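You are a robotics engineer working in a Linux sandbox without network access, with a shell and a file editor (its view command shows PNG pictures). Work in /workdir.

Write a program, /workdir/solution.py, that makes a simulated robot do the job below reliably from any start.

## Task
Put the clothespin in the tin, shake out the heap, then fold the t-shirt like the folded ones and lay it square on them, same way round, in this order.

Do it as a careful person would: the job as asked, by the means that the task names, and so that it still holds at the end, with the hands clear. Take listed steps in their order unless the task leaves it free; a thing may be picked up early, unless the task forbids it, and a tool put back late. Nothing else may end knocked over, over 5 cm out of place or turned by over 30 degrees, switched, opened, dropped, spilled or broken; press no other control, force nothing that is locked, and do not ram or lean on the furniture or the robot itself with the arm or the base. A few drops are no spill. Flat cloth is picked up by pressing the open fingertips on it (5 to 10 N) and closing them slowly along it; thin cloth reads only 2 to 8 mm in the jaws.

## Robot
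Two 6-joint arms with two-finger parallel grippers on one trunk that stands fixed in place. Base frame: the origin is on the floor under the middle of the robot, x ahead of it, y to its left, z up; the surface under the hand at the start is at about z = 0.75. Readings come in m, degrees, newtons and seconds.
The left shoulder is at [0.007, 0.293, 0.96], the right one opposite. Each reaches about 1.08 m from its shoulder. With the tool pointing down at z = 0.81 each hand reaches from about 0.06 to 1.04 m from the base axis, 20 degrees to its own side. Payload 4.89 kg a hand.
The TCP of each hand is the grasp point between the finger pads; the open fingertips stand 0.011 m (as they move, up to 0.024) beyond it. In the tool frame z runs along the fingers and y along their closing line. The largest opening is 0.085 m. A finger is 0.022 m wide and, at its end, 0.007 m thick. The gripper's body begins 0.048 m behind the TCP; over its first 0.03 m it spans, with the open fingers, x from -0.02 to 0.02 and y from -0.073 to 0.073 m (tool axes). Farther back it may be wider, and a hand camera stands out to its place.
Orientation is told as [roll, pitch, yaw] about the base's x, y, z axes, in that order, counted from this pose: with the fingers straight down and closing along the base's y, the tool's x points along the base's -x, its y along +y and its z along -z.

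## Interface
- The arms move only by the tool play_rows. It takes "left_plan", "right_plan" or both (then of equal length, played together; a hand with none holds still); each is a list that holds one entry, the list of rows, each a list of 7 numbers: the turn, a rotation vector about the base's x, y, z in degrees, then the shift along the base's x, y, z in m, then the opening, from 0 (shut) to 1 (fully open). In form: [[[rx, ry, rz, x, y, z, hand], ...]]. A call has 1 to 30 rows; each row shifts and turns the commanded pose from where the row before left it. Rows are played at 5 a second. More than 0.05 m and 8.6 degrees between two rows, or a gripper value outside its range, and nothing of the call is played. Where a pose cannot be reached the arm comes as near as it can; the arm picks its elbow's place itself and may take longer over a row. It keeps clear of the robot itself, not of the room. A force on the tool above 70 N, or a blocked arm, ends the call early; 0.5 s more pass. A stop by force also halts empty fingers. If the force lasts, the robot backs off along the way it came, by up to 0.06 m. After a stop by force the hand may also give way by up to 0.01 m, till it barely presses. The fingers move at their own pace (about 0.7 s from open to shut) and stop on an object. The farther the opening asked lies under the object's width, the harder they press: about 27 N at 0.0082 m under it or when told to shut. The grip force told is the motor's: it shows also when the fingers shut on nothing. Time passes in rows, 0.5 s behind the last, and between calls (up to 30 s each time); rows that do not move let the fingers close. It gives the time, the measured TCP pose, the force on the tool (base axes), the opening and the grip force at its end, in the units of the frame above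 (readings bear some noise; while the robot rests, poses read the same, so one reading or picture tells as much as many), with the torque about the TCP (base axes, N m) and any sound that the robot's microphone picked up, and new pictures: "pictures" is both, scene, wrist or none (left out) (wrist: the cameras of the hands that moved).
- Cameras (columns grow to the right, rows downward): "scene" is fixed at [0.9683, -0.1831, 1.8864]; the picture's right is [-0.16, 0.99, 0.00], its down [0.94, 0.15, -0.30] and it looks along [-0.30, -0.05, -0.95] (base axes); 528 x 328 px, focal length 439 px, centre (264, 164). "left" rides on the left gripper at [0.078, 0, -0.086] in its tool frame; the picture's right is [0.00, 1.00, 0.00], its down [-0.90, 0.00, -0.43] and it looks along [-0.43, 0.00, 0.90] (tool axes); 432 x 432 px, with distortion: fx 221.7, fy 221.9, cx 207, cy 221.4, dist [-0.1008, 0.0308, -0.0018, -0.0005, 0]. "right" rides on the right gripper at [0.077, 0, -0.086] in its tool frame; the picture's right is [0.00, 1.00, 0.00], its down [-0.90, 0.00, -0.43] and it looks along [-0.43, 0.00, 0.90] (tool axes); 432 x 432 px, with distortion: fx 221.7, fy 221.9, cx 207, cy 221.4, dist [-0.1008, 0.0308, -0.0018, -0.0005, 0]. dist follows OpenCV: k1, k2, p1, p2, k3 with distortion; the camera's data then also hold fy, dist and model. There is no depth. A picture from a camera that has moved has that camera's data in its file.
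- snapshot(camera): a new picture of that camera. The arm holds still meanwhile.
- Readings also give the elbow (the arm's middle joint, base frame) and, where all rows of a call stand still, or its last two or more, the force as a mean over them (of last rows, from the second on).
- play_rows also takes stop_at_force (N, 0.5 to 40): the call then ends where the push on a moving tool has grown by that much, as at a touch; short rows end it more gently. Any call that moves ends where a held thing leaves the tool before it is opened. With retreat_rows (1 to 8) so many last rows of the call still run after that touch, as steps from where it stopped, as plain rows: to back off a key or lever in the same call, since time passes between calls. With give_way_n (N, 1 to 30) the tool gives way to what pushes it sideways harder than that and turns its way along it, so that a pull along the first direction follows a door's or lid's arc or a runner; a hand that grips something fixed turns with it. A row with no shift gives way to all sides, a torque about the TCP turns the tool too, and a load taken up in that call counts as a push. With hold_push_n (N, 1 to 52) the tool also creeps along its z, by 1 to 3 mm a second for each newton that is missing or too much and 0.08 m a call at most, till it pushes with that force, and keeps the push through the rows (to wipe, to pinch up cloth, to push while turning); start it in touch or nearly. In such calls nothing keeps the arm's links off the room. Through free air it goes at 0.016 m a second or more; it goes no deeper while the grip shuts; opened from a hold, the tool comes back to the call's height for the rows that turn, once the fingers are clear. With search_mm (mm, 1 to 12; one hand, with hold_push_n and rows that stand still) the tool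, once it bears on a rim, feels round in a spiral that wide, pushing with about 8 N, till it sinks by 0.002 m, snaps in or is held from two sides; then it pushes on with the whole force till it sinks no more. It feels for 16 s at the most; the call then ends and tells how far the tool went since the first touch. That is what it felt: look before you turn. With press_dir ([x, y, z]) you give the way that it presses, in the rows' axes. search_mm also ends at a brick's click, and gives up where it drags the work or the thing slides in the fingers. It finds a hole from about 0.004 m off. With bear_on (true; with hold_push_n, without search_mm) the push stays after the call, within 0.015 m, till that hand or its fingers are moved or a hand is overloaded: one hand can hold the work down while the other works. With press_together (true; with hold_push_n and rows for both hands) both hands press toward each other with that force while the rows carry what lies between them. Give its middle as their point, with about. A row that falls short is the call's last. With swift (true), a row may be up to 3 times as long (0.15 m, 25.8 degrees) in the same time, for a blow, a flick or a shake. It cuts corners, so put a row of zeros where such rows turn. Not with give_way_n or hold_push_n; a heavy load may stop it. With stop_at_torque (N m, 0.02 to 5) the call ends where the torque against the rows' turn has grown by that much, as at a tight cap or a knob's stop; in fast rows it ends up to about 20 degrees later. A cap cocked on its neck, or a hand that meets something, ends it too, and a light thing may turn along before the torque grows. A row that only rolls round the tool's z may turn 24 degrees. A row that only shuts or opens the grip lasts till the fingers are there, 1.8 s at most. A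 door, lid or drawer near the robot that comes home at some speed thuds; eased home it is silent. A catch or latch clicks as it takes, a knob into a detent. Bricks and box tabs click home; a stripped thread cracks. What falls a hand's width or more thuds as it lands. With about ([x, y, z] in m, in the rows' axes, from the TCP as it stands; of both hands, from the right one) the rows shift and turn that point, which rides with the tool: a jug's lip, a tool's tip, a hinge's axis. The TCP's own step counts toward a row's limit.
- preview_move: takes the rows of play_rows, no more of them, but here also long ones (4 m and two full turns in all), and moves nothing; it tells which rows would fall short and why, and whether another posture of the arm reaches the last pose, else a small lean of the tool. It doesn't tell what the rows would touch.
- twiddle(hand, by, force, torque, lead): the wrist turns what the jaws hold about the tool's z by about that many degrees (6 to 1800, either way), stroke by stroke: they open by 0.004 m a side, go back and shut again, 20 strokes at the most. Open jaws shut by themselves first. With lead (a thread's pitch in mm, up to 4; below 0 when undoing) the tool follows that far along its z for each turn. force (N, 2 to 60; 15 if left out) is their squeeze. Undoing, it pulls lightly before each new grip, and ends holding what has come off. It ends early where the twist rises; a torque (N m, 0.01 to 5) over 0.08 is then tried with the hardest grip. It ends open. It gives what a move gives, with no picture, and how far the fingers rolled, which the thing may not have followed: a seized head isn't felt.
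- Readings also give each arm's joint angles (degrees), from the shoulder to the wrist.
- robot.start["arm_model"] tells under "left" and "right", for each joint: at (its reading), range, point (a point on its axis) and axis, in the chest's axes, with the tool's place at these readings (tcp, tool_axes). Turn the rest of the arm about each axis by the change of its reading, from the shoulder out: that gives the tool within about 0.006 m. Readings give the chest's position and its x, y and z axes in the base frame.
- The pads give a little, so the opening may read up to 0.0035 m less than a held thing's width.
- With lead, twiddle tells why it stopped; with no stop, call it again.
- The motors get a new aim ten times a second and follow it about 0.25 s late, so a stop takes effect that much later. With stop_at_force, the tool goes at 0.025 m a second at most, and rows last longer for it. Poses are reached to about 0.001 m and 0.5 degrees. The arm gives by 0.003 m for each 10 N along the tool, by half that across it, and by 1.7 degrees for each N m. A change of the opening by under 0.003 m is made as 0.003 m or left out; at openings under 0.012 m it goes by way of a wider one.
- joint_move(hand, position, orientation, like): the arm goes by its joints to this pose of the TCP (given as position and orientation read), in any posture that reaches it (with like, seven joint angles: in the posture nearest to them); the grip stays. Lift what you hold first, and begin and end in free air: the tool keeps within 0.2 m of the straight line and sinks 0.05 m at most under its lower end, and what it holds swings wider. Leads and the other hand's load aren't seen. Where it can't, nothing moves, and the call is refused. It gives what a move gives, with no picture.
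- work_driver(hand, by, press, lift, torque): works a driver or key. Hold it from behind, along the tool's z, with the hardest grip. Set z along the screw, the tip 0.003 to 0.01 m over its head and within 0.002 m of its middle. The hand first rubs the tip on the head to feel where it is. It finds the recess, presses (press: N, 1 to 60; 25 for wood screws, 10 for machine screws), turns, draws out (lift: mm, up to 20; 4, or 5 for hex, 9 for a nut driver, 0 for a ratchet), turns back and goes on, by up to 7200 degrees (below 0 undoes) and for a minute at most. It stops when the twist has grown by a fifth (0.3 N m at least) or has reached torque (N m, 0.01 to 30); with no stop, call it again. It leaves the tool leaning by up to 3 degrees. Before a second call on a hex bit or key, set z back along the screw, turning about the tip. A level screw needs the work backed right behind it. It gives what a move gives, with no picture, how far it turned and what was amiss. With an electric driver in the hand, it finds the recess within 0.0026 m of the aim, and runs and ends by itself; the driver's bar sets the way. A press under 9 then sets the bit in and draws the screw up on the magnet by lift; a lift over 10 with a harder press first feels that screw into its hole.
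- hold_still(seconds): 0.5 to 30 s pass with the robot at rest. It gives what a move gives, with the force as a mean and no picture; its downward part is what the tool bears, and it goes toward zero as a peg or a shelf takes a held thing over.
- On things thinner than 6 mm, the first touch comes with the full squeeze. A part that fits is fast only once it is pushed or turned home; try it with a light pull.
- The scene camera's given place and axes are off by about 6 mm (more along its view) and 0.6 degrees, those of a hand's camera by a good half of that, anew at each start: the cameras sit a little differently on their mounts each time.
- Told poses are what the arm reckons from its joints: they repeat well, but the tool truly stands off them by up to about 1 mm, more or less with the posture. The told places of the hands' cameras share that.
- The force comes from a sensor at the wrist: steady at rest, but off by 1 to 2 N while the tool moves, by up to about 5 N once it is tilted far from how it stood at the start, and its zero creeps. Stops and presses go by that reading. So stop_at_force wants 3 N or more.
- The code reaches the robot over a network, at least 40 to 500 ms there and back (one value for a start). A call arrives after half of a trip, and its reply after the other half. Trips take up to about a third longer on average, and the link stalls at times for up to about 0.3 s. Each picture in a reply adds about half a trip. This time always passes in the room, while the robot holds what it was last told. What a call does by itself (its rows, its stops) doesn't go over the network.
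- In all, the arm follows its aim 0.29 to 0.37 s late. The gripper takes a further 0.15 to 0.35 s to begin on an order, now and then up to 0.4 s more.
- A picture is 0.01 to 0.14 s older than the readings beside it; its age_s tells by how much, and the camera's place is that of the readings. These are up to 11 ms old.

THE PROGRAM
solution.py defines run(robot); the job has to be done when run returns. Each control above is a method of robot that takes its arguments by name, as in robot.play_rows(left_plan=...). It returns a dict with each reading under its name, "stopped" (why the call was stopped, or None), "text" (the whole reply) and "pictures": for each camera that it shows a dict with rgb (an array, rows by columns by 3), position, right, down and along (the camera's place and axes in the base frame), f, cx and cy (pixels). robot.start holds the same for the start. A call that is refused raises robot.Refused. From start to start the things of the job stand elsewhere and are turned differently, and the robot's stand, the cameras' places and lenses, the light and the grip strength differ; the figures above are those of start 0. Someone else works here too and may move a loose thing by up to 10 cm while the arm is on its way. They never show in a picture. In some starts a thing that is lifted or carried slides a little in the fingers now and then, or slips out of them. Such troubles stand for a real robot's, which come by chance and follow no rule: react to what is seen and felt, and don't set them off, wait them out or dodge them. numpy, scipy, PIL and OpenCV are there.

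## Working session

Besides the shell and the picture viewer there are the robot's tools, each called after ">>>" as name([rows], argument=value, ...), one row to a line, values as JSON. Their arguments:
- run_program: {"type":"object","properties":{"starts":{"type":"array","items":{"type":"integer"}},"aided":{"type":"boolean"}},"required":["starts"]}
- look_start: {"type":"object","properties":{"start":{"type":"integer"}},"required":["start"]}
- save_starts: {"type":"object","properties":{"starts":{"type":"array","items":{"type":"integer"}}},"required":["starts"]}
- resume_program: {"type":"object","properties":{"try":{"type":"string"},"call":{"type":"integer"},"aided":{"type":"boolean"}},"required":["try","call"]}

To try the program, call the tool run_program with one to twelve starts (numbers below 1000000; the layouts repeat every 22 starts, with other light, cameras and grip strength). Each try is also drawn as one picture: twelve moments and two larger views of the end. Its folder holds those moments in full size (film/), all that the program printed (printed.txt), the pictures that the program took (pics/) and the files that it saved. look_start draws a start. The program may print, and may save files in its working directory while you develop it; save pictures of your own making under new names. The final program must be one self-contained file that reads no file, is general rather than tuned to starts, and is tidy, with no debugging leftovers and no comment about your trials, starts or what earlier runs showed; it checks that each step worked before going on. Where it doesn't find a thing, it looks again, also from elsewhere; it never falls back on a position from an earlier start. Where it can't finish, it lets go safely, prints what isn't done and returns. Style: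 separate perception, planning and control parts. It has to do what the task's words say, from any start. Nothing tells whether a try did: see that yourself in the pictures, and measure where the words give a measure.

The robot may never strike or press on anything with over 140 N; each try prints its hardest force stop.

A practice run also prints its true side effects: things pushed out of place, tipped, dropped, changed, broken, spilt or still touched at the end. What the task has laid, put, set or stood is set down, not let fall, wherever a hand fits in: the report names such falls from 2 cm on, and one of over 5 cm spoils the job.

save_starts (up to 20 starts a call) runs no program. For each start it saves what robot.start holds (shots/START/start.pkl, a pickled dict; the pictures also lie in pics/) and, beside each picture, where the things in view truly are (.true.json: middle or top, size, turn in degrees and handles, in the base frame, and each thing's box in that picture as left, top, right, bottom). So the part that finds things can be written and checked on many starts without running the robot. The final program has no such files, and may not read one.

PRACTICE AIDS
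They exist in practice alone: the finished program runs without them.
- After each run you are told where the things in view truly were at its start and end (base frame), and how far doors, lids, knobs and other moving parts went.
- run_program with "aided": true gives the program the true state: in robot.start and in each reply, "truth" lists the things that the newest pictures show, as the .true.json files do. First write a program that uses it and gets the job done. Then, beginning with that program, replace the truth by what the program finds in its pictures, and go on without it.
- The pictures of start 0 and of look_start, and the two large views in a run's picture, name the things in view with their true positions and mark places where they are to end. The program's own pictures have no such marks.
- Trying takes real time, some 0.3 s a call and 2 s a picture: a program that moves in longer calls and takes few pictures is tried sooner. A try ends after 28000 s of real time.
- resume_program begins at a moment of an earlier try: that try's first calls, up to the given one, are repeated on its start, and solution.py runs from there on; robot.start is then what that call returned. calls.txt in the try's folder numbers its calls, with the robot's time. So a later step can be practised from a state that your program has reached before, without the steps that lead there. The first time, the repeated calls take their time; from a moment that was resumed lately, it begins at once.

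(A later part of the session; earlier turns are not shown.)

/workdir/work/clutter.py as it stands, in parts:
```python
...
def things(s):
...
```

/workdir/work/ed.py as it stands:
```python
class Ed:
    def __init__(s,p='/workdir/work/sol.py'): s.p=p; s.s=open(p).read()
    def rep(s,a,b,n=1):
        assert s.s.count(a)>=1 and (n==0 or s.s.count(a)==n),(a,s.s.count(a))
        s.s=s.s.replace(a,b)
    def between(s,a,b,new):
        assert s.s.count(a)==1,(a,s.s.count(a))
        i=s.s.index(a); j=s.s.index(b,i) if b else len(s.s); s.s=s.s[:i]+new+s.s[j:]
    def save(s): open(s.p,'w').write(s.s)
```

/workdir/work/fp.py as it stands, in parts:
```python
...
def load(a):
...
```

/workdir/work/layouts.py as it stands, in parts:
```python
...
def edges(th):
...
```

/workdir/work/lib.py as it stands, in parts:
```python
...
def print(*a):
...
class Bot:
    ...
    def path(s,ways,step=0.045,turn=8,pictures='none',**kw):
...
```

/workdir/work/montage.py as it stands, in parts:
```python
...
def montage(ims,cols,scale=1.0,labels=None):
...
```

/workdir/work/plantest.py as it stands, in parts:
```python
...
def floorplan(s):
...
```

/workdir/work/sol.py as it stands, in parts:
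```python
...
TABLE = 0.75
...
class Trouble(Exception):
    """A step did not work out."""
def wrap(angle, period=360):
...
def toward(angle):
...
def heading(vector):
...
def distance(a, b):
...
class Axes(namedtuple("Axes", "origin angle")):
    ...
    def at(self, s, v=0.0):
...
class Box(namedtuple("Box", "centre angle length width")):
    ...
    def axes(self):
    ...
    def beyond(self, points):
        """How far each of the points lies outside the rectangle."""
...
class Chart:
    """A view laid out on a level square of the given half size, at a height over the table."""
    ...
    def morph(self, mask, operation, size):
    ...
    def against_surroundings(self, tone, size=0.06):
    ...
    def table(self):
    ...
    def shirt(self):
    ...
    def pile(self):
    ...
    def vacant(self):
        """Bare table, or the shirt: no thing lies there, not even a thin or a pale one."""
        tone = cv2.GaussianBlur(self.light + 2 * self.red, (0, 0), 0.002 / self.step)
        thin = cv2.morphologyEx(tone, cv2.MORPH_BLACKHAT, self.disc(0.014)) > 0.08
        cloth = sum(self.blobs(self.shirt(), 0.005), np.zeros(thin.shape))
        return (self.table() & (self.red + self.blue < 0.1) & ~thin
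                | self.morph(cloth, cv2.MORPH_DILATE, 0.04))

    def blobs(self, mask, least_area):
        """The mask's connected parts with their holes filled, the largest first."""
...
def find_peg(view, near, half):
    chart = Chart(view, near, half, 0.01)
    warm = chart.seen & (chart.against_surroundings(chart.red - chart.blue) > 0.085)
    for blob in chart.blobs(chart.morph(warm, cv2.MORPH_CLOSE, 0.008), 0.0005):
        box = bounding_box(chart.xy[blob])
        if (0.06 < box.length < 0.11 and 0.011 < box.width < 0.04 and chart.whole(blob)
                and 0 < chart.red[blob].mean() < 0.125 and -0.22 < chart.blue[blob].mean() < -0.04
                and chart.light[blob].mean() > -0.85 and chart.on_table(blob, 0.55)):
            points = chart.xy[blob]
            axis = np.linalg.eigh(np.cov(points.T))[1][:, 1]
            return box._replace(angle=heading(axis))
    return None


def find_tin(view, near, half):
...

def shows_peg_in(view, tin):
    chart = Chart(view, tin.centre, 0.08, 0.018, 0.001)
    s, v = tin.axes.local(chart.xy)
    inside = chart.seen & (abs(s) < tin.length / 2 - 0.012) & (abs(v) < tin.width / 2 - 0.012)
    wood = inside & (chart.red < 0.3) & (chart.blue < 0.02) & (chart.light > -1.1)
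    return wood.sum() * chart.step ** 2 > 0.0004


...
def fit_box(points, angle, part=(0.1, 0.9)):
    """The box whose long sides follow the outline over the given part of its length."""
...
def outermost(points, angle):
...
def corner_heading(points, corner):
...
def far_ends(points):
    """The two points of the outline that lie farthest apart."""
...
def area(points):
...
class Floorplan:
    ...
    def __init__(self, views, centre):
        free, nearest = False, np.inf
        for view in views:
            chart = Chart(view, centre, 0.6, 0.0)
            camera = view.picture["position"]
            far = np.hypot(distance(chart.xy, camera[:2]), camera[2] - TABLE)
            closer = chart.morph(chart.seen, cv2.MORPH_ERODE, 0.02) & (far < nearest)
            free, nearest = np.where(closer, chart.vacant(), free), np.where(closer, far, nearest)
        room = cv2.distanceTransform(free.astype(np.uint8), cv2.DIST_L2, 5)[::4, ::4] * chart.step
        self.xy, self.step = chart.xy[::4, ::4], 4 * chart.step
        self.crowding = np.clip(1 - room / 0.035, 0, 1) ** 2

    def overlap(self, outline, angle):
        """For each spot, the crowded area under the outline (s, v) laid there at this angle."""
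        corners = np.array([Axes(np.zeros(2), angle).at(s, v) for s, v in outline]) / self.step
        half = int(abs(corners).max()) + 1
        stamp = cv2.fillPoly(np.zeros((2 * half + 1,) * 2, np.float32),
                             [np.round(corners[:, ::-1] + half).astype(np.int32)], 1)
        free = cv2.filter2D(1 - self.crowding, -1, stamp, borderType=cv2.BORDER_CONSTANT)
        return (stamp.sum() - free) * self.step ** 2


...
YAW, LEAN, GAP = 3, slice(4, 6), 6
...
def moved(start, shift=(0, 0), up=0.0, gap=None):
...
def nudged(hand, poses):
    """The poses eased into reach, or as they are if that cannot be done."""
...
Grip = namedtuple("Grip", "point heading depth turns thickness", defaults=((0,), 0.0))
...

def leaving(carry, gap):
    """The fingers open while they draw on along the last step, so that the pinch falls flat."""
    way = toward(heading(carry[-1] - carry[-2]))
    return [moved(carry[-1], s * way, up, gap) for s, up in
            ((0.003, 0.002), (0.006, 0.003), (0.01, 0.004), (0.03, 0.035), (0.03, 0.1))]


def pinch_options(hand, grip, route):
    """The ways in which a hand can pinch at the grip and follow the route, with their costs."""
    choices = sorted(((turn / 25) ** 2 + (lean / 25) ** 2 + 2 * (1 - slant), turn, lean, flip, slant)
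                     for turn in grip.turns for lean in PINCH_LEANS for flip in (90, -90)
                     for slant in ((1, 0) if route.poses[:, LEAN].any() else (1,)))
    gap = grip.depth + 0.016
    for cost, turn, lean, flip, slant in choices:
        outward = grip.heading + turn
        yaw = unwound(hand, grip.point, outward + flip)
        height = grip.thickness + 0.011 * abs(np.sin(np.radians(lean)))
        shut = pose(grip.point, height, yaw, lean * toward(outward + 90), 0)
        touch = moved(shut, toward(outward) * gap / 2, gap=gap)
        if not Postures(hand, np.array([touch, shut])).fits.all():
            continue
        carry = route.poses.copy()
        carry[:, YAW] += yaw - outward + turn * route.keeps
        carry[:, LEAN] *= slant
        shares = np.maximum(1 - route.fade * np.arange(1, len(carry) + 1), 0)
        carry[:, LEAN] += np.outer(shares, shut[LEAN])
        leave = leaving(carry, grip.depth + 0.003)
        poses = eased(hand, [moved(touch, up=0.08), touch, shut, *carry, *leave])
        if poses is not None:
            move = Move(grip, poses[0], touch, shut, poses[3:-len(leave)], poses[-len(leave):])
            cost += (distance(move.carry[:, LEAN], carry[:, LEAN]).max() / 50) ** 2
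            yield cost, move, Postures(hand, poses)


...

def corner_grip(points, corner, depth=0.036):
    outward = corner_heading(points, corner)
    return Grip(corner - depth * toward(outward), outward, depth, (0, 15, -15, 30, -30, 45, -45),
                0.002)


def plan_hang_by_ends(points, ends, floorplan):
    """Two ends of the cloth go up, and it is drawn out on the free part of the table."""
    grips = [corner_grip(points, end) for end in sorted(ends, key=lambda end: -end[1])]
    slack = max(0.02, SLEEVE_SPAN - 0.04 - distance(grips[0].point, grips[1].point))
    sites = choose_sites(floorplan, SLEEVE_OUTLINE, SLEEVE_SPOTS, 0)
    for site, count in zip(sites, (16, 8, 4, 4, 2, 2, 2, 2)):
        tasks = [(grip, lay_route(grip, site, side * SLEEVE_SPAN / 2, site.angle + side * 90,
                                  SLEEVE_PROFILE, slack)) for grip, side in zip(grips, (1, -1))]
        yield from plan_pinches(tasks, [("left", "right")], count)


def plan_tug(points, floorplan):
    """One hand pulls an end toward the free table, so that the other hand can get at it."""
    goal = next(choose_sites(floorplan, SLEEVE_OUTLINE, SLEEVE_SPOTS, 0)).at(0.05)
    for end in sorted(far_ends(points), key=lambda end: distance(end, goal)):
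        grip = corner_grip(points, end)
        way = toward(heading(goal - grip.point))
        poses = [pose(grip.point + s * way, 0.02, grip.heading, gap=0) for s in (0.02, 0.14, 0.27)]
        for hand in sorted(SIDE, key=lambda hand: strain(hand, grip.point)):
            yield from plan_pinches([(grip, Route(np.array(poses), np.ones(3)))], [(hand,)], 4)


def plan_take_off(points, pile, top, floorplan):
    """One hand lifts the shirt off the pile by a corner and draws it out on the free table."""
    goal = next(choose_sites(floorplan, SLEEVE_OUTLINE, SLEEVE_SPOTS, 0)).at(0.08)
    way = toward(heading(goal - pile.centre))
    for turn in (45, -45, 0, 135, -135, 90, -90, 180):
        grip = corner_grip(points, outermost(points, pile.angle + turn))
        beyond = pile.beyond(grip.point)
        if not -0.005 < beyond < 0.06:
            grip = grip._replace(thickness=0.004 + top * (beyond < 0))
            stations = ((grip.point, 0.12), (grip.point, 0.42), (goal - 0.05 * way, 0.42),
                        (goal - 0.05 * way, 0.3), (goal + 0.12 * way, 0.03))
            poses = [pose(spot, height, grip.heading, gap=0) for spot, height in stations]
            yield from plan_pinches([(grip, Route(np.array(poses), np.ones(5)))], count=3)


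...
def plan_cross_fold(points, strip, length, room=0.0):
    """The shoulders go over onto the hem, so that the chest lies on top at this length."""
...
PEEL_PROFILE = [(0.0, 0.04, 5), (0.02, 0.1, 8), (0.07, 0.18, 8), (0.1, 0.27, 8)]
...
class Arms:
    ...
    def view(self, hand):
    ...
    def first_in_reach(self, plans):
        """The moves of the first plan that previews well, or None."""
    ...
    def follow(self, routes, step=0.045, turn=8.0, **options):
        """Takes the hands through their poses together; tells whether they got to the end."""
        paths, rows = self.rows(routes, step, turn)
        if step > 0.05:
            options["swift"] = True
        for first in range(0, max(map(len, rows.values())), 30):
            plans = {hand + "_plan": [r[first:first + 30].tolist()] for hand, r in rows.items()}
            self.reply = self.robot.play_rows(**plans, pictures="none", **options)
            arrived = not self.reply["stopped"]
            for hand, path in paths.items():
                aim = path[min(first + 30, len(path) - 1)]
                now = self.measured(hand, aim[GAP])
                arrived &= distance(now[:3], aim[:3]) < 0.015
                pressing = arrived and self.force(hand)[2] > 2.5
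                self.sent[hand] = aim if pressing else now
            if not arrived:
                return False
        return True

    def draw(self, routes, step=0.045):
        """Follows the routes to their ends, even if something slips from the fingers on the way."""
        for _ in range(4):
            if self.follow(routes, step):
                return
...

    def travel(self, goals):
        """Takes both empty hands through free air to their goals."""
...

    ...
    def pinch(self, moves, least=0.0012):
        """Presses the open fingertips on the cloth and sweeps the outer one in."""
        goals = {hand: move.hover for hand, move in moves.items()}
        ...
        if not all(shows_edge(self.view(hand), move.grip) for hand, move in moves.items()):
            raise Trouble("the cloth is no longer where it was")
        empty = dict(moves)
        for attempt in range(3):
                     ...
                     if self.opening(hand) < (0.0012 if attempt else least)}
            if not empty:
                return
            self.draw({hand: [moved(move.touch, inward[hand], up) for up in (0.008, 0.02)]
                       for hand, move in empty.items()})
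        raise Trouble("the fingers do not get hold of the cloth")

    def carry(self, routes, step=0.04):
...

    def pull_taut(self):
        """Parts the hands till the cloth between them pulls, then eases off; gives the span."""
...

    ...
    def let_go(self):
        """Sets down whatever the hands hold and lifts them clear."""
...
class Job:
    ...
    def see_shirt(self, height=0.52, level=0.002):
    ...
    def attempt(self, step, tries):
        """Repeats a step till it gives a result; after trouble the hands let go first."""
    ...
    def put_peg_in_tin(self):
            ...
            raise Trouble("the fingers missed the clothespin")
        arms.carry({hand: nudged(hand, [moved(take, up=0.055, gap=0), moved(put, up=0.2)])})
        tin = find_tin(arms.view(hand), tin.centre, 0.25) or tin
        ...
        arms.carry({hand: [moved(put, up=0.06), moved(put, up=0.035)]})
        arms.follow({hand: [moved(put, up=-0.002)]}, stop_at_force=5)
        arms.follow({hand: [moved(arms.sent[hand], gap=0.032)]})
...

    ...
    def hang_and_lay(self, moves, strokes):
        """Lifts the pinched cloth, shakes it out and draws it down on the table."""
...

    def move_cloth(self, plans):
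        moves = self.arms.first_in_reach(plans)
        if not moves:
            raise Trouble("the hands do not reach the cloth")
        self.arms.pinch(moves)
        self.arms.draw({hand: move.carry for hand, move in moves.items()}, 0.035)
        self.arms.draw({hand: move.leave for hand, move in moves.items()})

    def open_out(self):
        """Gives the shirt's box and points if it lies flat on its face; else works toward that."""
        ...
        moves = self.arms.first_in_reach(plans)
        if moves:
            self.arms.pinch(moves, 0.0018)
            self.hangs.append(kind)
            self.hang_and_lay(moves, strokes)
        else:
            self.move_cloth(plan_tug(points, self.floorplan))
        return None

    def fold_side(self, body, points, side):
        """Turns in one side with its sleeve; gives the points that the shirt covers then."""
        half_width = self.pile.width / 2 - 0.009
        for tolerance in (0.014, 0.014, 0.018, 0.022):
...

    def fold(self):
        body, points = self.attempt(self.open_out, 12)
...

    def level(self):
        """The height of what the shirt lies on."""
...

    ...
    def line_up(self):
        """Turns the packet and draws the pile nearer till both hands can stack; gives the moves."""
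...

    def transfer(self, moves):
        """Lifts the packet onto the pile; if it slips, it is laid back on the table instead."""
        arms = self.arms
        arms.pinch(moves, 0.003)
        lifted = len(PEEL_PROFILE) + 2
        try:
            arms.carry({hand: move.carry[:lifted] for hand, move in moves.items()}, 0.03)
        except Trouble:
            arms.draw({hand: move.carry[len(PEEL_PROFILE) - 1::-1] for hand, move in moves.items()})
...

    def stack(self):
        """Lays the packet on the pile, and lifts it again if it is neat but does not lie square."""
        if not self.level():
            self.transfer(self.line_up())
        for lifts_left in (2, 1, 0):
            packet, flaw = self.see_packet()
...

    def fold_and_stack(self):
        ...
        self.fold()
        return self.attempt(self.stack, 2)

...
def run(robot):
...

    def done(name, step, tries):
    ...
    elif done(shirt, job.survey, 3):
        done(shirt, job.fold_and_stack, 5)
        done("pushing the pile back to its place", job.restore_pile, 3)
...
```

```bash
cd /workdir/work; cp sol.py sol_v6.py; cat fp.py; python3 - <<'E'
from ed import Ed
e=Ed()
e.rep('''        cloth = sum(self.blobs(self.shirt(), 0.005), np.zeros(thin.shape))
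        return (self.table() & (self.red + self.blue < 0.1) & ~thin
                | self.morph(cloth, cv2.MORPH_DILATE, 0.04))''','''        cloth = sum(self.blobs(self.shirt(), 0.005), np.zeros(thin.shape)) > 0
        shadow = self.morph(cloth, cv2.MORPH_DILATE, 0.04) & (self.blue > -0.25)
        return self.table() & (self.red + self.blue < 0.1) & ~thin | cloth | shadow''')
e.rep('''        room = cv2.distanceTransform(free.astype(np.uint8), cv2.DIST_L2, 5)[::4, ::4] * chart.step
        self.xy, self.step = chart.xy[::4, ::4], 4 * chart.step
        self.crowding = np.clip(1 - room / 0.035, 0, 1) ** 2
''','''        room = cv2.distanceTransform(free.astype(np.uint8), cv2.DIST_L2, 5)[::4, ::4] * chart.step
        self.xy, self.step = chart.xy[::4, ::4], 4 * chart.step
        self.crowding = np.clip(1 - room / 0.035, 0, 1) ** 2

    def crowding_at(self, spot):
        return self.crowding.flat[distance(self.xy, spot).argmin()]
''')
e.between('def corner_grip(','def plan_hang_by_ends','''def corner_grip(points, corner, floorplan):
    """A grip at a corner of the cloth, turned so that the outer finger keeps clear of things."""
    outward, depth = corner_heading(points, corner), 0.036
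    point = corner - depth * toward(outward)
    crowding = {turn: floorplan.crowding_at(point + (depth + 0.022) * toward(outward + turn))
                for turn in (0, 15, -15, 30, -30, 45, -45)}
    turns = [turn for turn in crowding if crowding[turn] < min(crowding.values()) + 0.12]
    return Grip(point, outward, depth, turns, 0.002)


''')
e.rep('corner_grip(points, end) for end in sorted(ends, key=lambda end: -end[1])]','corner_grip(points, end, floorplan) for end in sorted(ends, key=lambda end: -end[1])]')
e.rep('grip = corner_grip(points, end)','grip = corner_grip(points, end, floorplan)')
e.rep('corner_grip(points, outermost(points, pile.angle + turn))','corner_grip(points, outermost(points, pile.angle + turn), floorplan)')
e.save()
E
```

```text
"fp.py runs: floorplan as the program saw it"
import sys,glob,re; sys.path.insert(0,'/workdir/work')
from geo import *; from montage import montage; import sol
from sol import *
def load(a):
    d=glob.glob('/workdir/runs/'+a+'*')[0]; lines=open(d+'/log.txt').read().split('\n')
    snaps=[i for i,l in enumerate(lines) if 'snapshot' in l and l.startswith('#')]
    fs=[f for f in sorted(glob.glob(d+'/pics/*.png')) if '/000_' not in f][-len(snaps):]
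    ip=[i for i,l in enumerate(lines) if l.startswith('  * pile')][0]
    k0=max(j for j,s in enumerate(snaps) if s<ip); k1=max(j for j,s in enumerate(snaps) if 'survey' in lines[s])
    vs=[View(load_pic(f),0.085) for f in fs[k0:k1+1]]
    pc=np.array([float(x) for x in re.search(r'\[(.*?)\]',lines[ip]).group(1).split(',')])
    for v in vs[::-1][2:]:
        p=find_shirt(v,v.middle(),0.5)
        if p is not None: break
    c=p.mean(0)+0.45*(pc-p.mean(0))
    return Floorplan(vs,c),vs,c,p,pc
if __name__=='__main__':
    ims=[];lab=[]
    for a in sys.argv[1:]:
        f,vs,c,p,pc=load(a)
        im=np.dstack([(255*(1-f.crowding)).astype(np.uint8)]*3).copy()
        for i,site in enumerate(itertools.islice(choose_sites(f,FLAT_OUTLINE,FLAT_SPOTS,0),1)):
            P=np.array([site.at(*q) for q in FLAT_OUTLINE+[(s,-v) for s,v in FLAT_OUTLINE[::-1]]]); print(a,site)
            cv2.polylines(im,[np.round((P-f.xy[0,0])/f.step)[:,::-1].astype(np.int32)],True,(0,0,255))
        ims.append(cv2.resize(im[::-1,::-1],(300,300),interpolation=cv2.INTER_NEAREST)); lab.append(a[-3:])
    cv2.imwrite('/workdir/work/o.png',montage(ims,min(5,len(ims)),1,lab))
```

```bash
cd /workdir/work; python3 - <<'E'
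from ed import Ed
e=Ed()
# perception: tin still there, peg beside the tin
e.rep('''    warm = chart.seen & (chart.against_surroundings(chart.red - chart.blue) > 0.085)
    for blob in chart.blobs(chart.morph(warm, cv2.MORPH_CLOSE, 0.008), 0.0005):''','''    tin = sum(chart.blobs(chart.tin(), 0.004), np.zeros(chart.seen.shape))
    chart.seen &= ~chart.morph(tin, cv2.MORPH_DILATE, 0.004)
    warm = chart.seen & (chart.against_surroundings(chart.red - chart.blue) > 0.085)
    for blob in chart.blobs(chart.morph(warm, cv2.MORPH_CLOSE, 0.008), 0.0005):''') if 0 else None
e.rep('''def shows_peg_in(view, tin):''','''def shows_tin_at(view, tin):
    """Whether the part of the tin that the fingers leave in view lies where it is expected."""
    chart = Chart(view, tin.centre, 0.14, 0.03)
    expected = chart.xy[chart.seen & (tin.beyond(chart.xy) < 0)]
    return any(distance(chart.xy[blob].mean(0), expected.mean(0)) < 0.01
               for blob in chart.blobs(chart.tin(), 0.002) if len(expected))


def shows_peg_in(view, tin):''')
e.between('''        arms.carry({hand: nudged(hand, [moved(take, up=0.055, gap=0), moved(put, up=0.2)])})''','''        arms.follow({hand: [moved(put, up=-0.002)]}, stop_at_force=5)''','''        arms.carry({hand: [moved(take, up=0.052, gap=0), moved(put, up=0.046)]})
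        if not shows_tin_at(arms.view(hand), tin):
            arms.carry({hand: nudged(hand, [moved(put, up=0.25)])})
            tin = find_tin(arms.view(hand), tin.centre, 0.25)
            if tin is None:
                arms.carry({hand: [moved(take, up=0.052, gap=0)]})
                raise Trouble("the tin is no longer where it was")
            put[:2] = tin.centre
            put[YAW] += wrap(tin.angle - put[YAW], 180)
            arms.carry({hand: [moved(put, up=0.046)]})
''')
# slips
e.between('    def draw(self, routes, step=0.045):','    def travel(self, goals):','''    def progress(self, routes):
        """The index of the poses that the hands are nearest to."""
        return sum(distance(np.array(route)[:, :3], self.sent[hand][:3])
                   for hand, route in routes.items()).argmin()

    def draw(self, routes, step=0.045):
        """Follows the routes to their ends, even if something slips from the fingers on the way."""
        for _ in range(4):
            if self.follow(routes, step):
                return
            if "left the tool" not in (self.reply["stopped"] or ""):
                break
            index = self.progress(routes)
            routes = {hand: route[index:] for hand, route in routes.items()}
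        raise Trouble("the hands were held up")

''')
e.rep('''    def pull_taut(self):''','''    def lay(self, moves, step, last_return):
        """Carries the pinched cloth and lets go of it; tells whether it went all the way.

        If it slips no later than at the pose of the last return, it is laid back instead.
        """
        routes = {hand: move.carry for hand, move in moves.items()}
        if not self.follow(routes, step):
            index = self.progress(routes)
            if index <= last_return and not all(map(self.holds, moves)):
                self.draw({hand: [*move.carry[:index][::-1], moved(move.shut, up=0.008)]
                           for hand, move in moves.items()}, step)
                self.draw({hand: leaving(move.shut + [0, 0, 0.008, 0, 0, 0, 0], move.touch - move.shut,
                                         move.grip) for hand, move in moves.items()})
                return False
            self.draw({hand: route[index:] for hand, route in routes.items()}, step)
        self.draw({hand: move.leave for hand, move in moves.items()})
        return True

    def pull_taut(self):''')
e.rep('''                self.draw({hand: [*move.carry[:index][::-1], moved(move.shut, up=0.008)]
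                           for hand, move in moves.items()}, step)
                self.draw({hand: leaving(move.shut + [0, 0, 0.008, 0, 0, 0, 0], move.touch - move.shut,
                                         move.grip) for hand, move in moves.items()})
''','''                self.draw({hand: way_back(move, index) for hand, move in moves.items()}, step)
''')
e.between('def leaving(carry, gap):','def pinch_options','''def leaving(end, angle, grip):
    """The fingers open while they draw on at the angle, so that the pinch falls flat."""
    return [moved(end, s * toward(angle), up, grip.depth + 0.003) for s, up in
            ((0.003, 0.002), (0.006, 0.003), (0.01, 0.004), (0.03, 0.035), (0.03, 0.1))]


def way_back(move, index):
    """From this pose of the carry, the cloth is laid back where it was taken from."""
    end = moved(move.shut, 0.015 * toward(move.grip.heading), 0.008)
    return [*move.carry[:index][::-1], end, *leaving(end, move.grip.heading, move.grip)]


''')
e.rep('leave = leaving(carry, grip.depth + 0.003)','leave = leaving(carry[-1], heading(carry[-1] - carry[-2]), grip)')
e.between('    def move_cloth(self, plans):','    def open_out(self):','''    def move_cloth(self, plans):
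        """Makes the first of the moves that is in reach; tells whether the cloth came along."""
        moves = self.arms.first_in_reach(plans)
        if not moves:
            raise Trouble("the hands do not reach the cloth")
        return self.arms.pinch(moves) and self.arms.lay(moves, 0.035, 2)

''')
e.rep('''        """Presses the open fingertips on the cloth and sweeps the outer one in."""''','''        """Presses the open fingertips on the cloth, sweeps the outer one in; tells if they hold."""''')
e.rep('''            raise Trouble("the cloth is no longer where it was")
''','''            return False
''')
e.rep('''            if not empty:
                return
''','''            if not empty:
                return True
''')
e.rep('''        raise Trouble("the fingers do not get hold of the cloth")
''','''        self.let_go()
        return False
''')
e.rep('''        if moves:
            self.arms.pinch(moves, 0.0018)
            self.hangs.append(kind)
            self.hang_and_lay(moves, strokes)
        else:
            self.move_cloth(plan_tug(points, self.floorplan))
''','''        if not moves:
            self.move_cloth(plan_tug(points, self.floorplan))
        elif self.arms.pinch(moves, 0.0018):
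            self.hangs.append(kind)
            self.hang_and_lay(moves, strokes)
''')
e.rep('half_width = self.pile.width / 2 - 0.009','half_width = self.pile.width / 2 - 0.007')
e.between('    def fold(self):','    def level(self):','''    def fold_across(self, body, points):
        for _ in range(3):
            strip = fit_box(points, body.angle)
            print("strip", strip, area(points) / strip.length / strip.width)
            if abs(strip.width + 0.01 - self.pile.width) > 0.032 or strip.length < body.length - 0.04:
                raise Trouble("the sides are not folded straight")
            if self.move_cloth(plan_cross_fold(points, strip, self.pile.length + 0.004)):
                self.shirt_at, self.collar = strip.axes.at(-0.12), strip.angle + 180
                return
            points, _ = self.see_shirt(level=0.008)
        raise Trouble("the fingers do not keep hold of the shoulders")

    def fold(self):
        body, points = self.attempt(self.open_out, 8)
        self.hangs = []
        for side in (1, -1):
            points = self.fold_side(body, points, side)
        self.fold_across(body, points)

''')
e.between('    def transfer(self, moves):','    def stack(self):','''    def transfer(self, moves):
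        """Lifts the packet onto the pile; tells whether it got there."""
        arrived = self.arms.pinch(moves, 0.003) and self.arms.lay(moves, 0.03, len(PEEL_PROFILE) + 1)
        if arrived:
            self.shirt_at = self.pile.centre
        return arrived

''')
e.rep('''        if not self.level():
            self.transfer(self.line_up())
''','''        if not self.level() and not self.transfer(self.line_up()):
            raise Trouble("the fingers do not keep hold of the folded t-shirt")
''')
e.rep("self.attempt(self.stack, 2)","self.attempt(self.stack, 3)")
e.rep("done(shirt, job.fold_and_stack, 5)","done(shirt, job.fold_and_stack, 3)")
e.save()
E
python3 - <<'E'
import sys; sys.path.insert(0,'/workdir/work')
from fp import *
ims=[];lab=[]
for a in ['049_start233','049_start244','048_start226','049_start234','049_start236']:
    f,vs,c,p,pc=load(a)
    im=np.dstack([(255*(1-f.crowding)).astype(np.uint8)]*3).copy(); im=cv2.resize(im,None,fx=8,fy=8,interpolation=cv2.INTER_NEAREST)
    px=lambda q: tuple(int(x) for x in np.round((q-f.xy[0,0])/0.001+4)[::-1])
    for q in p[::3]: cv2.circle(im,px(q),1,(255,150,0),-1)
    for e in far_ends(p):
        g=corner_grip(p,e,f); print(a,np.round(g.point,3),round(g.heading),g.turns,[round(float(f.crowding_at(g.point+0.058*toward(g.heading+t))),2) for t in (-45,-30,-15,0,15,30,45)])
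        for t in g.turns: cv2.circle(im,px(g.point+0.056*toward(g.heading+t)),4,(0,0,255),-1)
    m=px(p.mean(0)); im=cv2.getRectSubPix(im,(500,500),m)
    ims.append(cv2.resize(im[::-1,::-1],(300,300))); lab.append(a[-3:])
cv2.imwrite('/workdir/work/o.png',montage(ims,5,1,lab))
E
```

```text
049_start233 [0.671 0.253] 7 [-30, -45] [0.0, 0.0, 0.18, 0.78, 0.89, 1.0, 0.29]
049_start233 [0.522 0.153] -148 [0, 15, -15, 30, -30, 45, -45] [0.02, 0.02, 0.02, 0.0, 0.0, 0.0, 0.0]
049_start244 [0.725 0.359] 2 [45] [0.63, 1.0, 1.0, 1.0, 1.0, 0.51, 0.17]
049_start244 [0.576 0.263] -148 [0, 15, -15, 30, -30, 45, -45] [0.04, 0.04, 0.04, 0.0, 0.0, 0.0, 0.0]
048_start226 [0.616 0.259] 5 [30] [0.43, 0.78, 1.0, 1.0, 0.63, 0.18, 0.43]
048_start226 [0.472 0.15 ] -147 [0, 15, -15, 30, -30, 45, -45] [0.1, 0.1, 0.01, 0.01, 0.0, 0.0, 0.0]
049_start234 [0.475 0.363] 10 [0, 15, -15, 30, -30, -45] [0.0, 0.0, 0.0, 0.0, 0.01, 0.09, 0.6]
049_start234 [0.337 0.25 ] -147 [45] [1.0, 1.0, 1.0, 1.0, 0.69, 0.14, 0.0]
049_start236 [0.676 0.398] 0 [0, 15, -15, 30, -30, 45, -45] [0.0, 0.0, 0.0, 0.0, 0.0, 0.0, 0.0]
049_start236 [0.524 0.3  ] -149 [45] [1.0, 1.0, 1.0, 1.0, 0.89, 0.51, 0.07]
```

View /workdir/work/o.png

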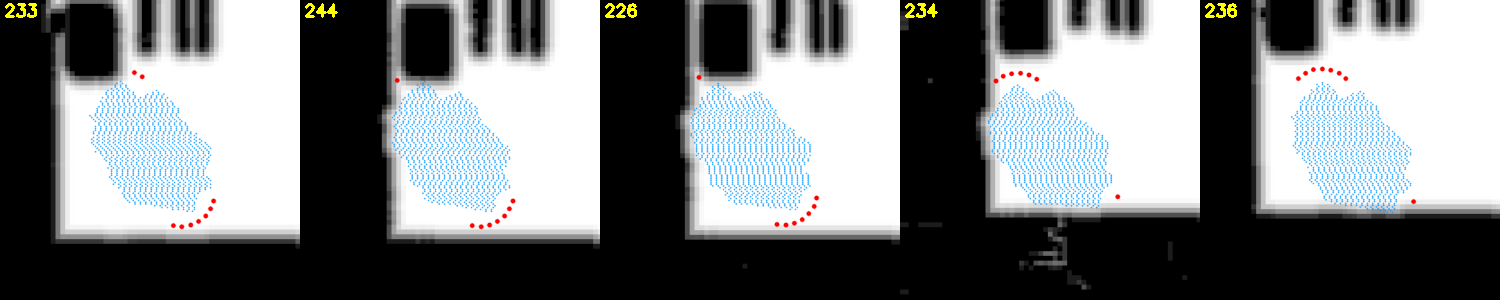

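```bash
cd /workdir/work; python3 - <<'E'
from ed import Ed
e=Ed()
e.between('''        room = cv2.distanceTransform(free.astype''','''    def overlap(self''','''        top = cv2.convexHull(np.argwhere(next(chart.blobs(free, 0), free))[:, ::-1].astype(np.int32))
        top = chart.morph(cv2.fillPoly(np.zeros(free.shape, np.uint8), [top], 1), cv2.MORPH_ERODE, 0.04)
        rooms = (cv2.distanceTransform(mask.astype(np.uint8), cv2.DIST_L2, 5)[::4, ::4] * chart.step
                 for mask in (free, free | ~top))
        self.xy, self.step = chart.xy[::4, ::4], 4 * chart.step
        self.crowding, self.clutter = (np.clip(1 - room / 0.035, 0, 1) ** 2 for room in rooms)

    def clutter_at(self, spot):
        """The crowding by things alone, without the table's edges."""
        return self.clutter.flat[distance(self.xy, spot).argmin()]

''')
e.rep('''    crowding = {turn: floorplan.crowding_at(point + (depth + 0.022) * toward(outward + turn))
                for turn in (0, 15, -15, 30, -30, 45, -45)}
    turns = [turn for turn in crowding if crowding[turn] < min(crowding.values()) + 0.12]''','''    clutter = {turn: floorplan.clutter_at(point + (depth + 0.022) * toward(outward + turn))
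               for turn in (0, 15, -15, 30, -30, 45, -45)}
    turns = [turn for turn in clutter if clutter[turn] < min(clutter.values()) + 0.12]''')
e.save()
E
python3 - <<'E'
import sys; sys.path.insert(0,'/workdir/work')
from fp import *
ims=[];lab=[]
for a in ['049_start233','049_start244','048_start226','049_start234','049_start236','049_start235','049_start239','049_start241','049_start251','048_start224']:
    f,vs,c,p,pc=load(a)
    im=np.dstack([(255*(1-f.clutter)-60*f.crowding*(1-f.clutter)).astype(np.uint8)]*3).copy(); im=cv2.resize(im,None,fx=8,fy=8,interpolation=cv2.INTER_NEAREST)
    px=lambda q: tuple(int(x) for x in np.round((q-f.xy[0,0])/0.001+4)[::-1])
    for q in p[::3]: cv2.circle(im,px(q),1,(255,150,0),-1)
    for e in far_ends(p):
        g=corner_grip(p,e,f); print(a,np.round(g.point,3),round(g.heading),g.turns,[round(float(f.clutter_at(g.point+0.058*toward(g.heading+t))),2) for t in (-45,-30,-15,0,15,30,45)])
        for t in g.turns: cv2.circle(im,px(g.point+0.056*toward(g.heading+t)),4,(0,0,255),-1)
    t=time.time() if 0 else 0
    pl=next(plan_hang_by_ends(p,far_ends(p),f),None); print('   ',pl and {h:(round(wrap(heading(m.touch-m.shut)-m.grip.heading)),np.round(m.shut[3:6])) for h,m in pl[1].items()})
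    m=px(p.mean(0)); im=cv2.getRectSubPix(im,(500,500),m)
    ims.append(cv2.resize(im[::-1,::-1],(300,300))); lab.append(a[-3:])
cv2.imwrite('/workdir/work/o.png',montage(ims,5,1,lab))
E
```

```text
049_start233 [0.671 0.253] 7 [-30, -45] [0.0, 0.0, 0.18, 0.78, 0.89, 1.0, 0.29]
049_start233 [0.522 0.153] -148 [0, 15, -15, 30, -30, 45, -45] [0.0, 0.0, 0.0, 0.0, 0.0, 0.0, 0.0]
    {'left': (-30, array([-113.,    0.,    0.])), 'right': (0, array([-58.,   0.,  -0.]))}
049_start244 [0.725 0.359] 2 [45] [0.63, 1.0, 1.0, 1.0, 1.0, 0.51, 0.17]
049_start244 [0.576 0.263] -148 [0, 15, -15, 30, -30, 45, -45] [0.0, 0.0, 0.0, 0.0, 0.0, 0.0, 0.0]
    {'left': (45, array([-43.,  -0.,   0.])), 'right': (0, array([-58.,  -5.,   9.]))}
048_start226 [0.616 0.259] 5 [30, 45] [0.43, 0.78, 1.0, 1.0, 0.63, 0.09, 0.0]
048_start226 [0.472 0.15 ] -147 [0, 15, -15, 30, -30, 45, -45] [0.0, 0.0, 0.0, 0.0, 0.0, 0.0, 0.0]
    {'left': (30, array([-55.,  -0.,   0.])), 'right': (0, array([-57.,   0.,  -0.]))}
049_start234 [0.475 0.363] 10 [0, 15, -15, 30, -30, -45] [0.0, 0.0, 0.0, 0.0, 0.01, 0.09, 0.6]
049_start234 [0.337 0.25 ] -147 [45] [1.0, 1.0, 1.0, 1.0, 0.69, 0.14, 0.0]
    {'left': (0, array([-80.,  -0.,   0.])), 'right': (45, array([-12.,  10.,  -2.]))}
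049_start236 [0.676 0.398] 0 [0, 15, -15, 30, -30, 45, -45] [0.0, 0.0, 0.0, 0.0, 0.0, 0.0, 0.0]
049_start236 [0.524 0.3  ] -149 [0, 15, -15, 30, -30, 45, -45] [0.0, 0.0, 0.0, 0.0, 0.0, 0.0, 0.0]
    {'left': (0, array([-90.,   0.,   0.])), 'right': (0, array([-59.,  -5.,   9.]))}
049_start235 [0.641 0.321] 3 [0, 15, -15, 30, -30, 45, -45] [0.0, 0.0, 0.0, 0.0, 0.0, 0.0, 0.0]
049_start235 [0.486 0.222] -148 [0, 15, -15, 30, -30, 45, -45] [0.0, 0.0, 0.0, 0.0, 0.0, 0.0, 0.0]
    {'left': (0, array([-87.,  -0.,   0.])), 'right': (0, array([-58.,   0.,  -0.]))}
049_start239 [0.588 0.381] 12 [0, 15, -15, 30, -30, 45, -45] [0.0, 0.0, 0.0, 0.0, 0.0, 0.0, 0.0]
049_start239 [0.465 0.25 ] -140 [0, 15, -15, 30, -30, 45, -45] [0.0, 0.0, 0.0, 0.0, 0.0, 0.0, 0.0]
    {'left': (0, array([-78.,  -0.,   0.])), 'right': (0, array([-50.,   0.,  -0.]))}
049_start241 [0.589 0.237] 15 [0, 15, -15, 30, -30, 45, -45] [0.0, 0.0, 0.0, 0.02, 0.0, 0.0, 0.0]
049_start241 [0.458 0.121] -143 [0, 15, -15, 30, -30, 45, -45] [0.0, 0.0, 0.0, 0.0, 0.0, 0.0, 0.0]
    {'left': (0, array([-75.,  -0.,   0.])), 'right': (0, array([-53.,   0.,  -0.]))}
049_start251 [0.561 0.807] 3 [45, -45] [0.16, 0.51, 0.89, 0.89, 0.89, 0.39, 0.24]
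049_start251 [0.407 0.715] -151 [15, 30, 45] [0.36, 0.33, 0.43, 0.18, 0.04, 0.0, 0.0]
    None
048_start224 [0.373 0.654] 6 [0, 15, -15, 30, -30, 45, -45] [0.0, 0.0, 0.0, 0.0, 0.0, 0.0, 0.0]
048_start224 [0.235 0.546] -146 [45] [1.0, 0.51, 0.56, 1.0, 0.89, 0.24, 0.0]
    None
```

View /workdir/work/o.png

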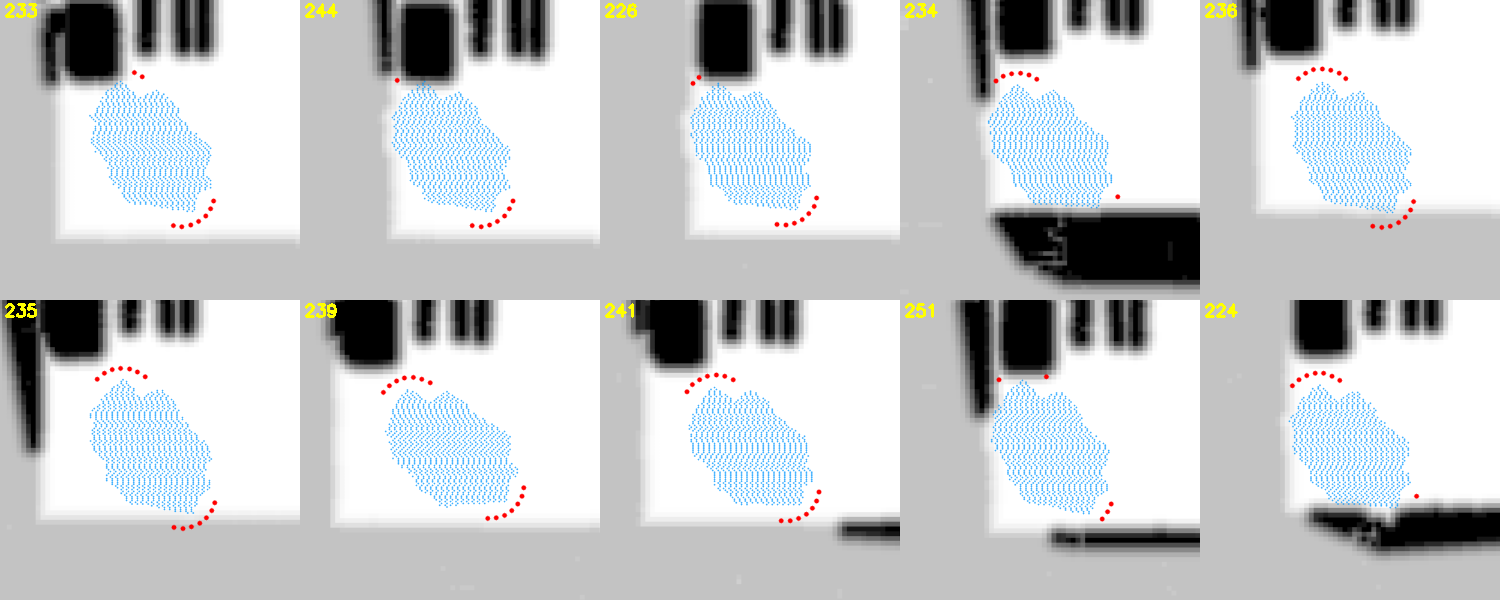

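```bash
cd /workdir/work; python3 - <<'E'
from ed import Ed
e=Ed()
e.between('''        free, nearest = False, np.inf''','''    def overlap(self''','''        free, coloured, nearest = False, False, np.inf
        for view in views:
            chart = Chart(view, centre, 0.6, 0.0)
            camera = view.picture["position"]
            far = np.hypot(distance(chart.xy, camera[:2]), camera[2] - TABLE)
            closer = chart.morph(chart.seen, cv2.MORPH_ERODE, 0.02) & (far < nearest)
            free, nearest = np.where(closer, chart.vacant(), free), np.where(closer, far, nearest)
            coloured = np.where(closer, abs(chart.red + chart.blue) > 0.4, coloured)
        self.things = chart.xy[chart.morph(coloured & ~free, cv2.MORPH_OPEN, 0.005)]
        room = cv2.distanceTransform(free.astype(np.uint8), cv2.DIST_L2, 5)[::4, ::4] * chart.step
        self.xy, self.step = chart.xy[::4, ::4], 4 * chart.step
        self.crowding = np.clip(1 - room / 0.035, 0, 1) ** 2

''')
e.rep('''    clutter = {turn: floorplan.clutter_at(point + (depth + 0.022) * toward(outward + turn))
               for turn in (0, 15, -15, 30, -30, 45, -45)}
    turns = [turn for turn in clutter if clutter[turn] < min(clutter.values()) + 0.12]
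    return Grip(point, outward, depth, turns, 0.002)''','''    turns = np.array([0, 15, -15, 30, -30, 45, -45, 60, -60])
    room = np.array([distance(floorplan.things, point + 0.058 * toward(outward + turn)).min(initial=0.022)
                     for turn in turns])
    return Grip(point, outward, depth, turns[room > room.max() - 0.003][:7], 0.002)''')
e.save()
E
cat > cg.py <<'E'
import sys; sys.path.insert(0,'/workdir/work')
from fp import *
ims=[];lab=[]
for a in sys.argv[1:]:
    f,vs,c,p,pc=load(a)
    im=np.dstack([(255-60*f.crowding).astype(np.uint8)]*3).copy(); im=cv2.resize(im,None,fx=8,fy=8,interpolation=cv2.INTER_NEAREST)
    px=lambda q: tuple(int(x) for x in np.round((q-f.xy[0,0])/0.001+4)[::-1])
    for q in p[::3]: cv2.circle(im,px(q),1,(255,150,0),-1)
    for q in f.things: cv2.circle(im,px(q),1,(0,0,0),-1)
    for e in far_ends(p):
        g=corner_grip(p,e,f); print(a,np.round(g.point,3),round(g.heading),g.turns,[int(1000*distance(f.things,g.point+0.058*toward(g.heading+t)).min()) for t in (-60,-45,-30,-15,0,15,30,45,60)])
        for t in g.turns: cv2.circle(im,px(g.point+0.056*toward(g.heading+t)),4,(0,0,255),-1)
    pl=next(plan_hang_by_ends(p,far_ends(p),f),None); print('   ',pl and {h:(round(wrap(heading(m.touch-m.shut)-m.grip.heading)),np.round(m.shut[3:6])) for h,m in pl[1].items()})
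    m=px(p.mean(0)); im=cv2.getRectSubPix(im,(500,500),m)
    ims.append(cv2.resize(im[::-1,::-1],(300,300))); lab.append(a[-3:])
cv2.imwrite('/workdir/work/o.png',montage(ims,5,1,lab))
E
python3 cg.py 049_start233 049_start244 048_start226 049_start234 049_start236 049_start235 049_start239 049_start241 049_start251 048_start224
```

```text
049_start233 [0.671 0.253] 7 [-15 -30  45 -45  60 -60] [70, 56, 42, 26, 12, 4, 11, 22, 35]
049_start233 [0.522 0.153] -148 [  0  15 -15  30 -30  45 -45] [275, 285, 293, 297, 298, 296, 291, 283, 273]
    {'left': (-15, array([-98.,   0.,   0.])), 'right': (0, array([-58.,   0.,  -0.]))}
049_start244 [0.725 0.359] 2 [ 45  60 -60] [29, 14, 2, 0, 1, 1, 13, 28, 43]
049_start244 [0.576 0.263] -148 [  0  15 -15  30 -30  45 -45] [257, 265, 270, 272, 270, 266, 259, 249, 236]
    {'left': (45, array([-43.,  -0.,   0.])), 'right': (0, array([-58.,  -5.,   9.]))}
048_start226 [0.616 0.259] 5 [ 30  45  60 -60] [30, 17, 11, 6, 6, 10, 25, 40, 54]
048_start226 [0.472 0.15 ] -147 [  0  15 -15  30 -30  45 -45] [261, 269, 274, 276, 274, 270, 262, 252, 240]
    {'left': (30, array([-55.,  -0.,   0.])), 'right': (0, array([-57.,   0.,  -0.]))}
049_start234 [0.475 0.363] 10 [  0  15 -15  30 -30  45 -45] [71, 60, 53, 50, 50, 56, 67, 81, 96]
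049_start234 [0.337 0.25 ] -147 [  0  15 -15  30 -30  45 -45] [301, 309, 314, 315, 313, 309, 301, 290, 277]
    {'left': (0, array([-80.,  -0.,   0.])), 'right': (0, array([-57.,  -5.,   8.]))}
049_start236 [0.676 0.398] 0 [  0  15 -15  30 -30  45 -45] [105, 90, 75, 61, 50, 47, 52, 61, 73]
049_start236 [0.524 0.3  ] -149 [  0  15 -15  30 -30  45 -45] [319, 329, 336, 340, 340, 337, 331, 323, 311]
    {'left': (0, array([-90.,   0.,   0.])), 'right': (0, array([-59.,  -5.,   9.]))}
049_start235 [0.641 0.321] 3 [  0  15 -15  30 -30  45 -45] [113, 99, 84, 69, 55, 46, 43, 49, 61]
049_start235 [0.486 0.222] -148 [  0  15 -15  30 -30  45 -45] [318, 329, 337, 341, 343, 341, 337, 329, 318]
    {'left': (0, array([-87.,  -0.,   0.])), 'right': (0, array([-58.,   0.,  -0.]))}
049_start239 [0.588 0.381] 12 [  0  15 -15  30 -30  45 -45] [102, 87, 72, 58, 49, 45, 51, 62, 75]
049_start239 [0.465 0.25 ] -140 [  0  15 -15  30 -30  45 -45] [313, 323, 331, 335, 337, 335, 330, 321, 311]
    {'left': (0, array([-78.,  -0.,   0.])), 'right': (0, array([-50.,   0.,  -0.]))}
049_start241 [0.589 0.237] 15 [  0  15 -15  30 -30  45 -45] [92, 77, 62, 50, 41, 40, 47, 59, 73]
049_start241 [0.458 0.121] -143 [  0  15 -15  30 -30  45 -45] [304, 315, 322, 327, 328, 326, 321, 312, 302]
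    {'left': (0, array([-75.,  -0.,   0.])), 'right': (0, array([-53.,   0.,  -0.]))}
049_start251 [0.561 0.807] 3 [ 30  45 -45  60 -60] [39, 25, 16, 11, 10, 13, 24, 38, 53]
049_start251 [0.407 0.715] -151 [  0  15 -15  30 -30  45 -45] [273, 281, 286, 287, 286, 281, 274, 264, 251]
    None
048_start224 [0.373 0.654] 6 [  0  15 -15  30 -30  45 -45] [71, 58, 49, 44, 45, 52, 62, 75, 90]
048_start224 [0.235 0.546] -146 [  0  15 -15  30 -30  45 -45] [298, 306, 310, 312, 310, 305, 297, 286, 273]
    {'left': (0, array([-84.,  -0.,   0.])), 'right': (15, array([-41., -36.,  32.]))}
```

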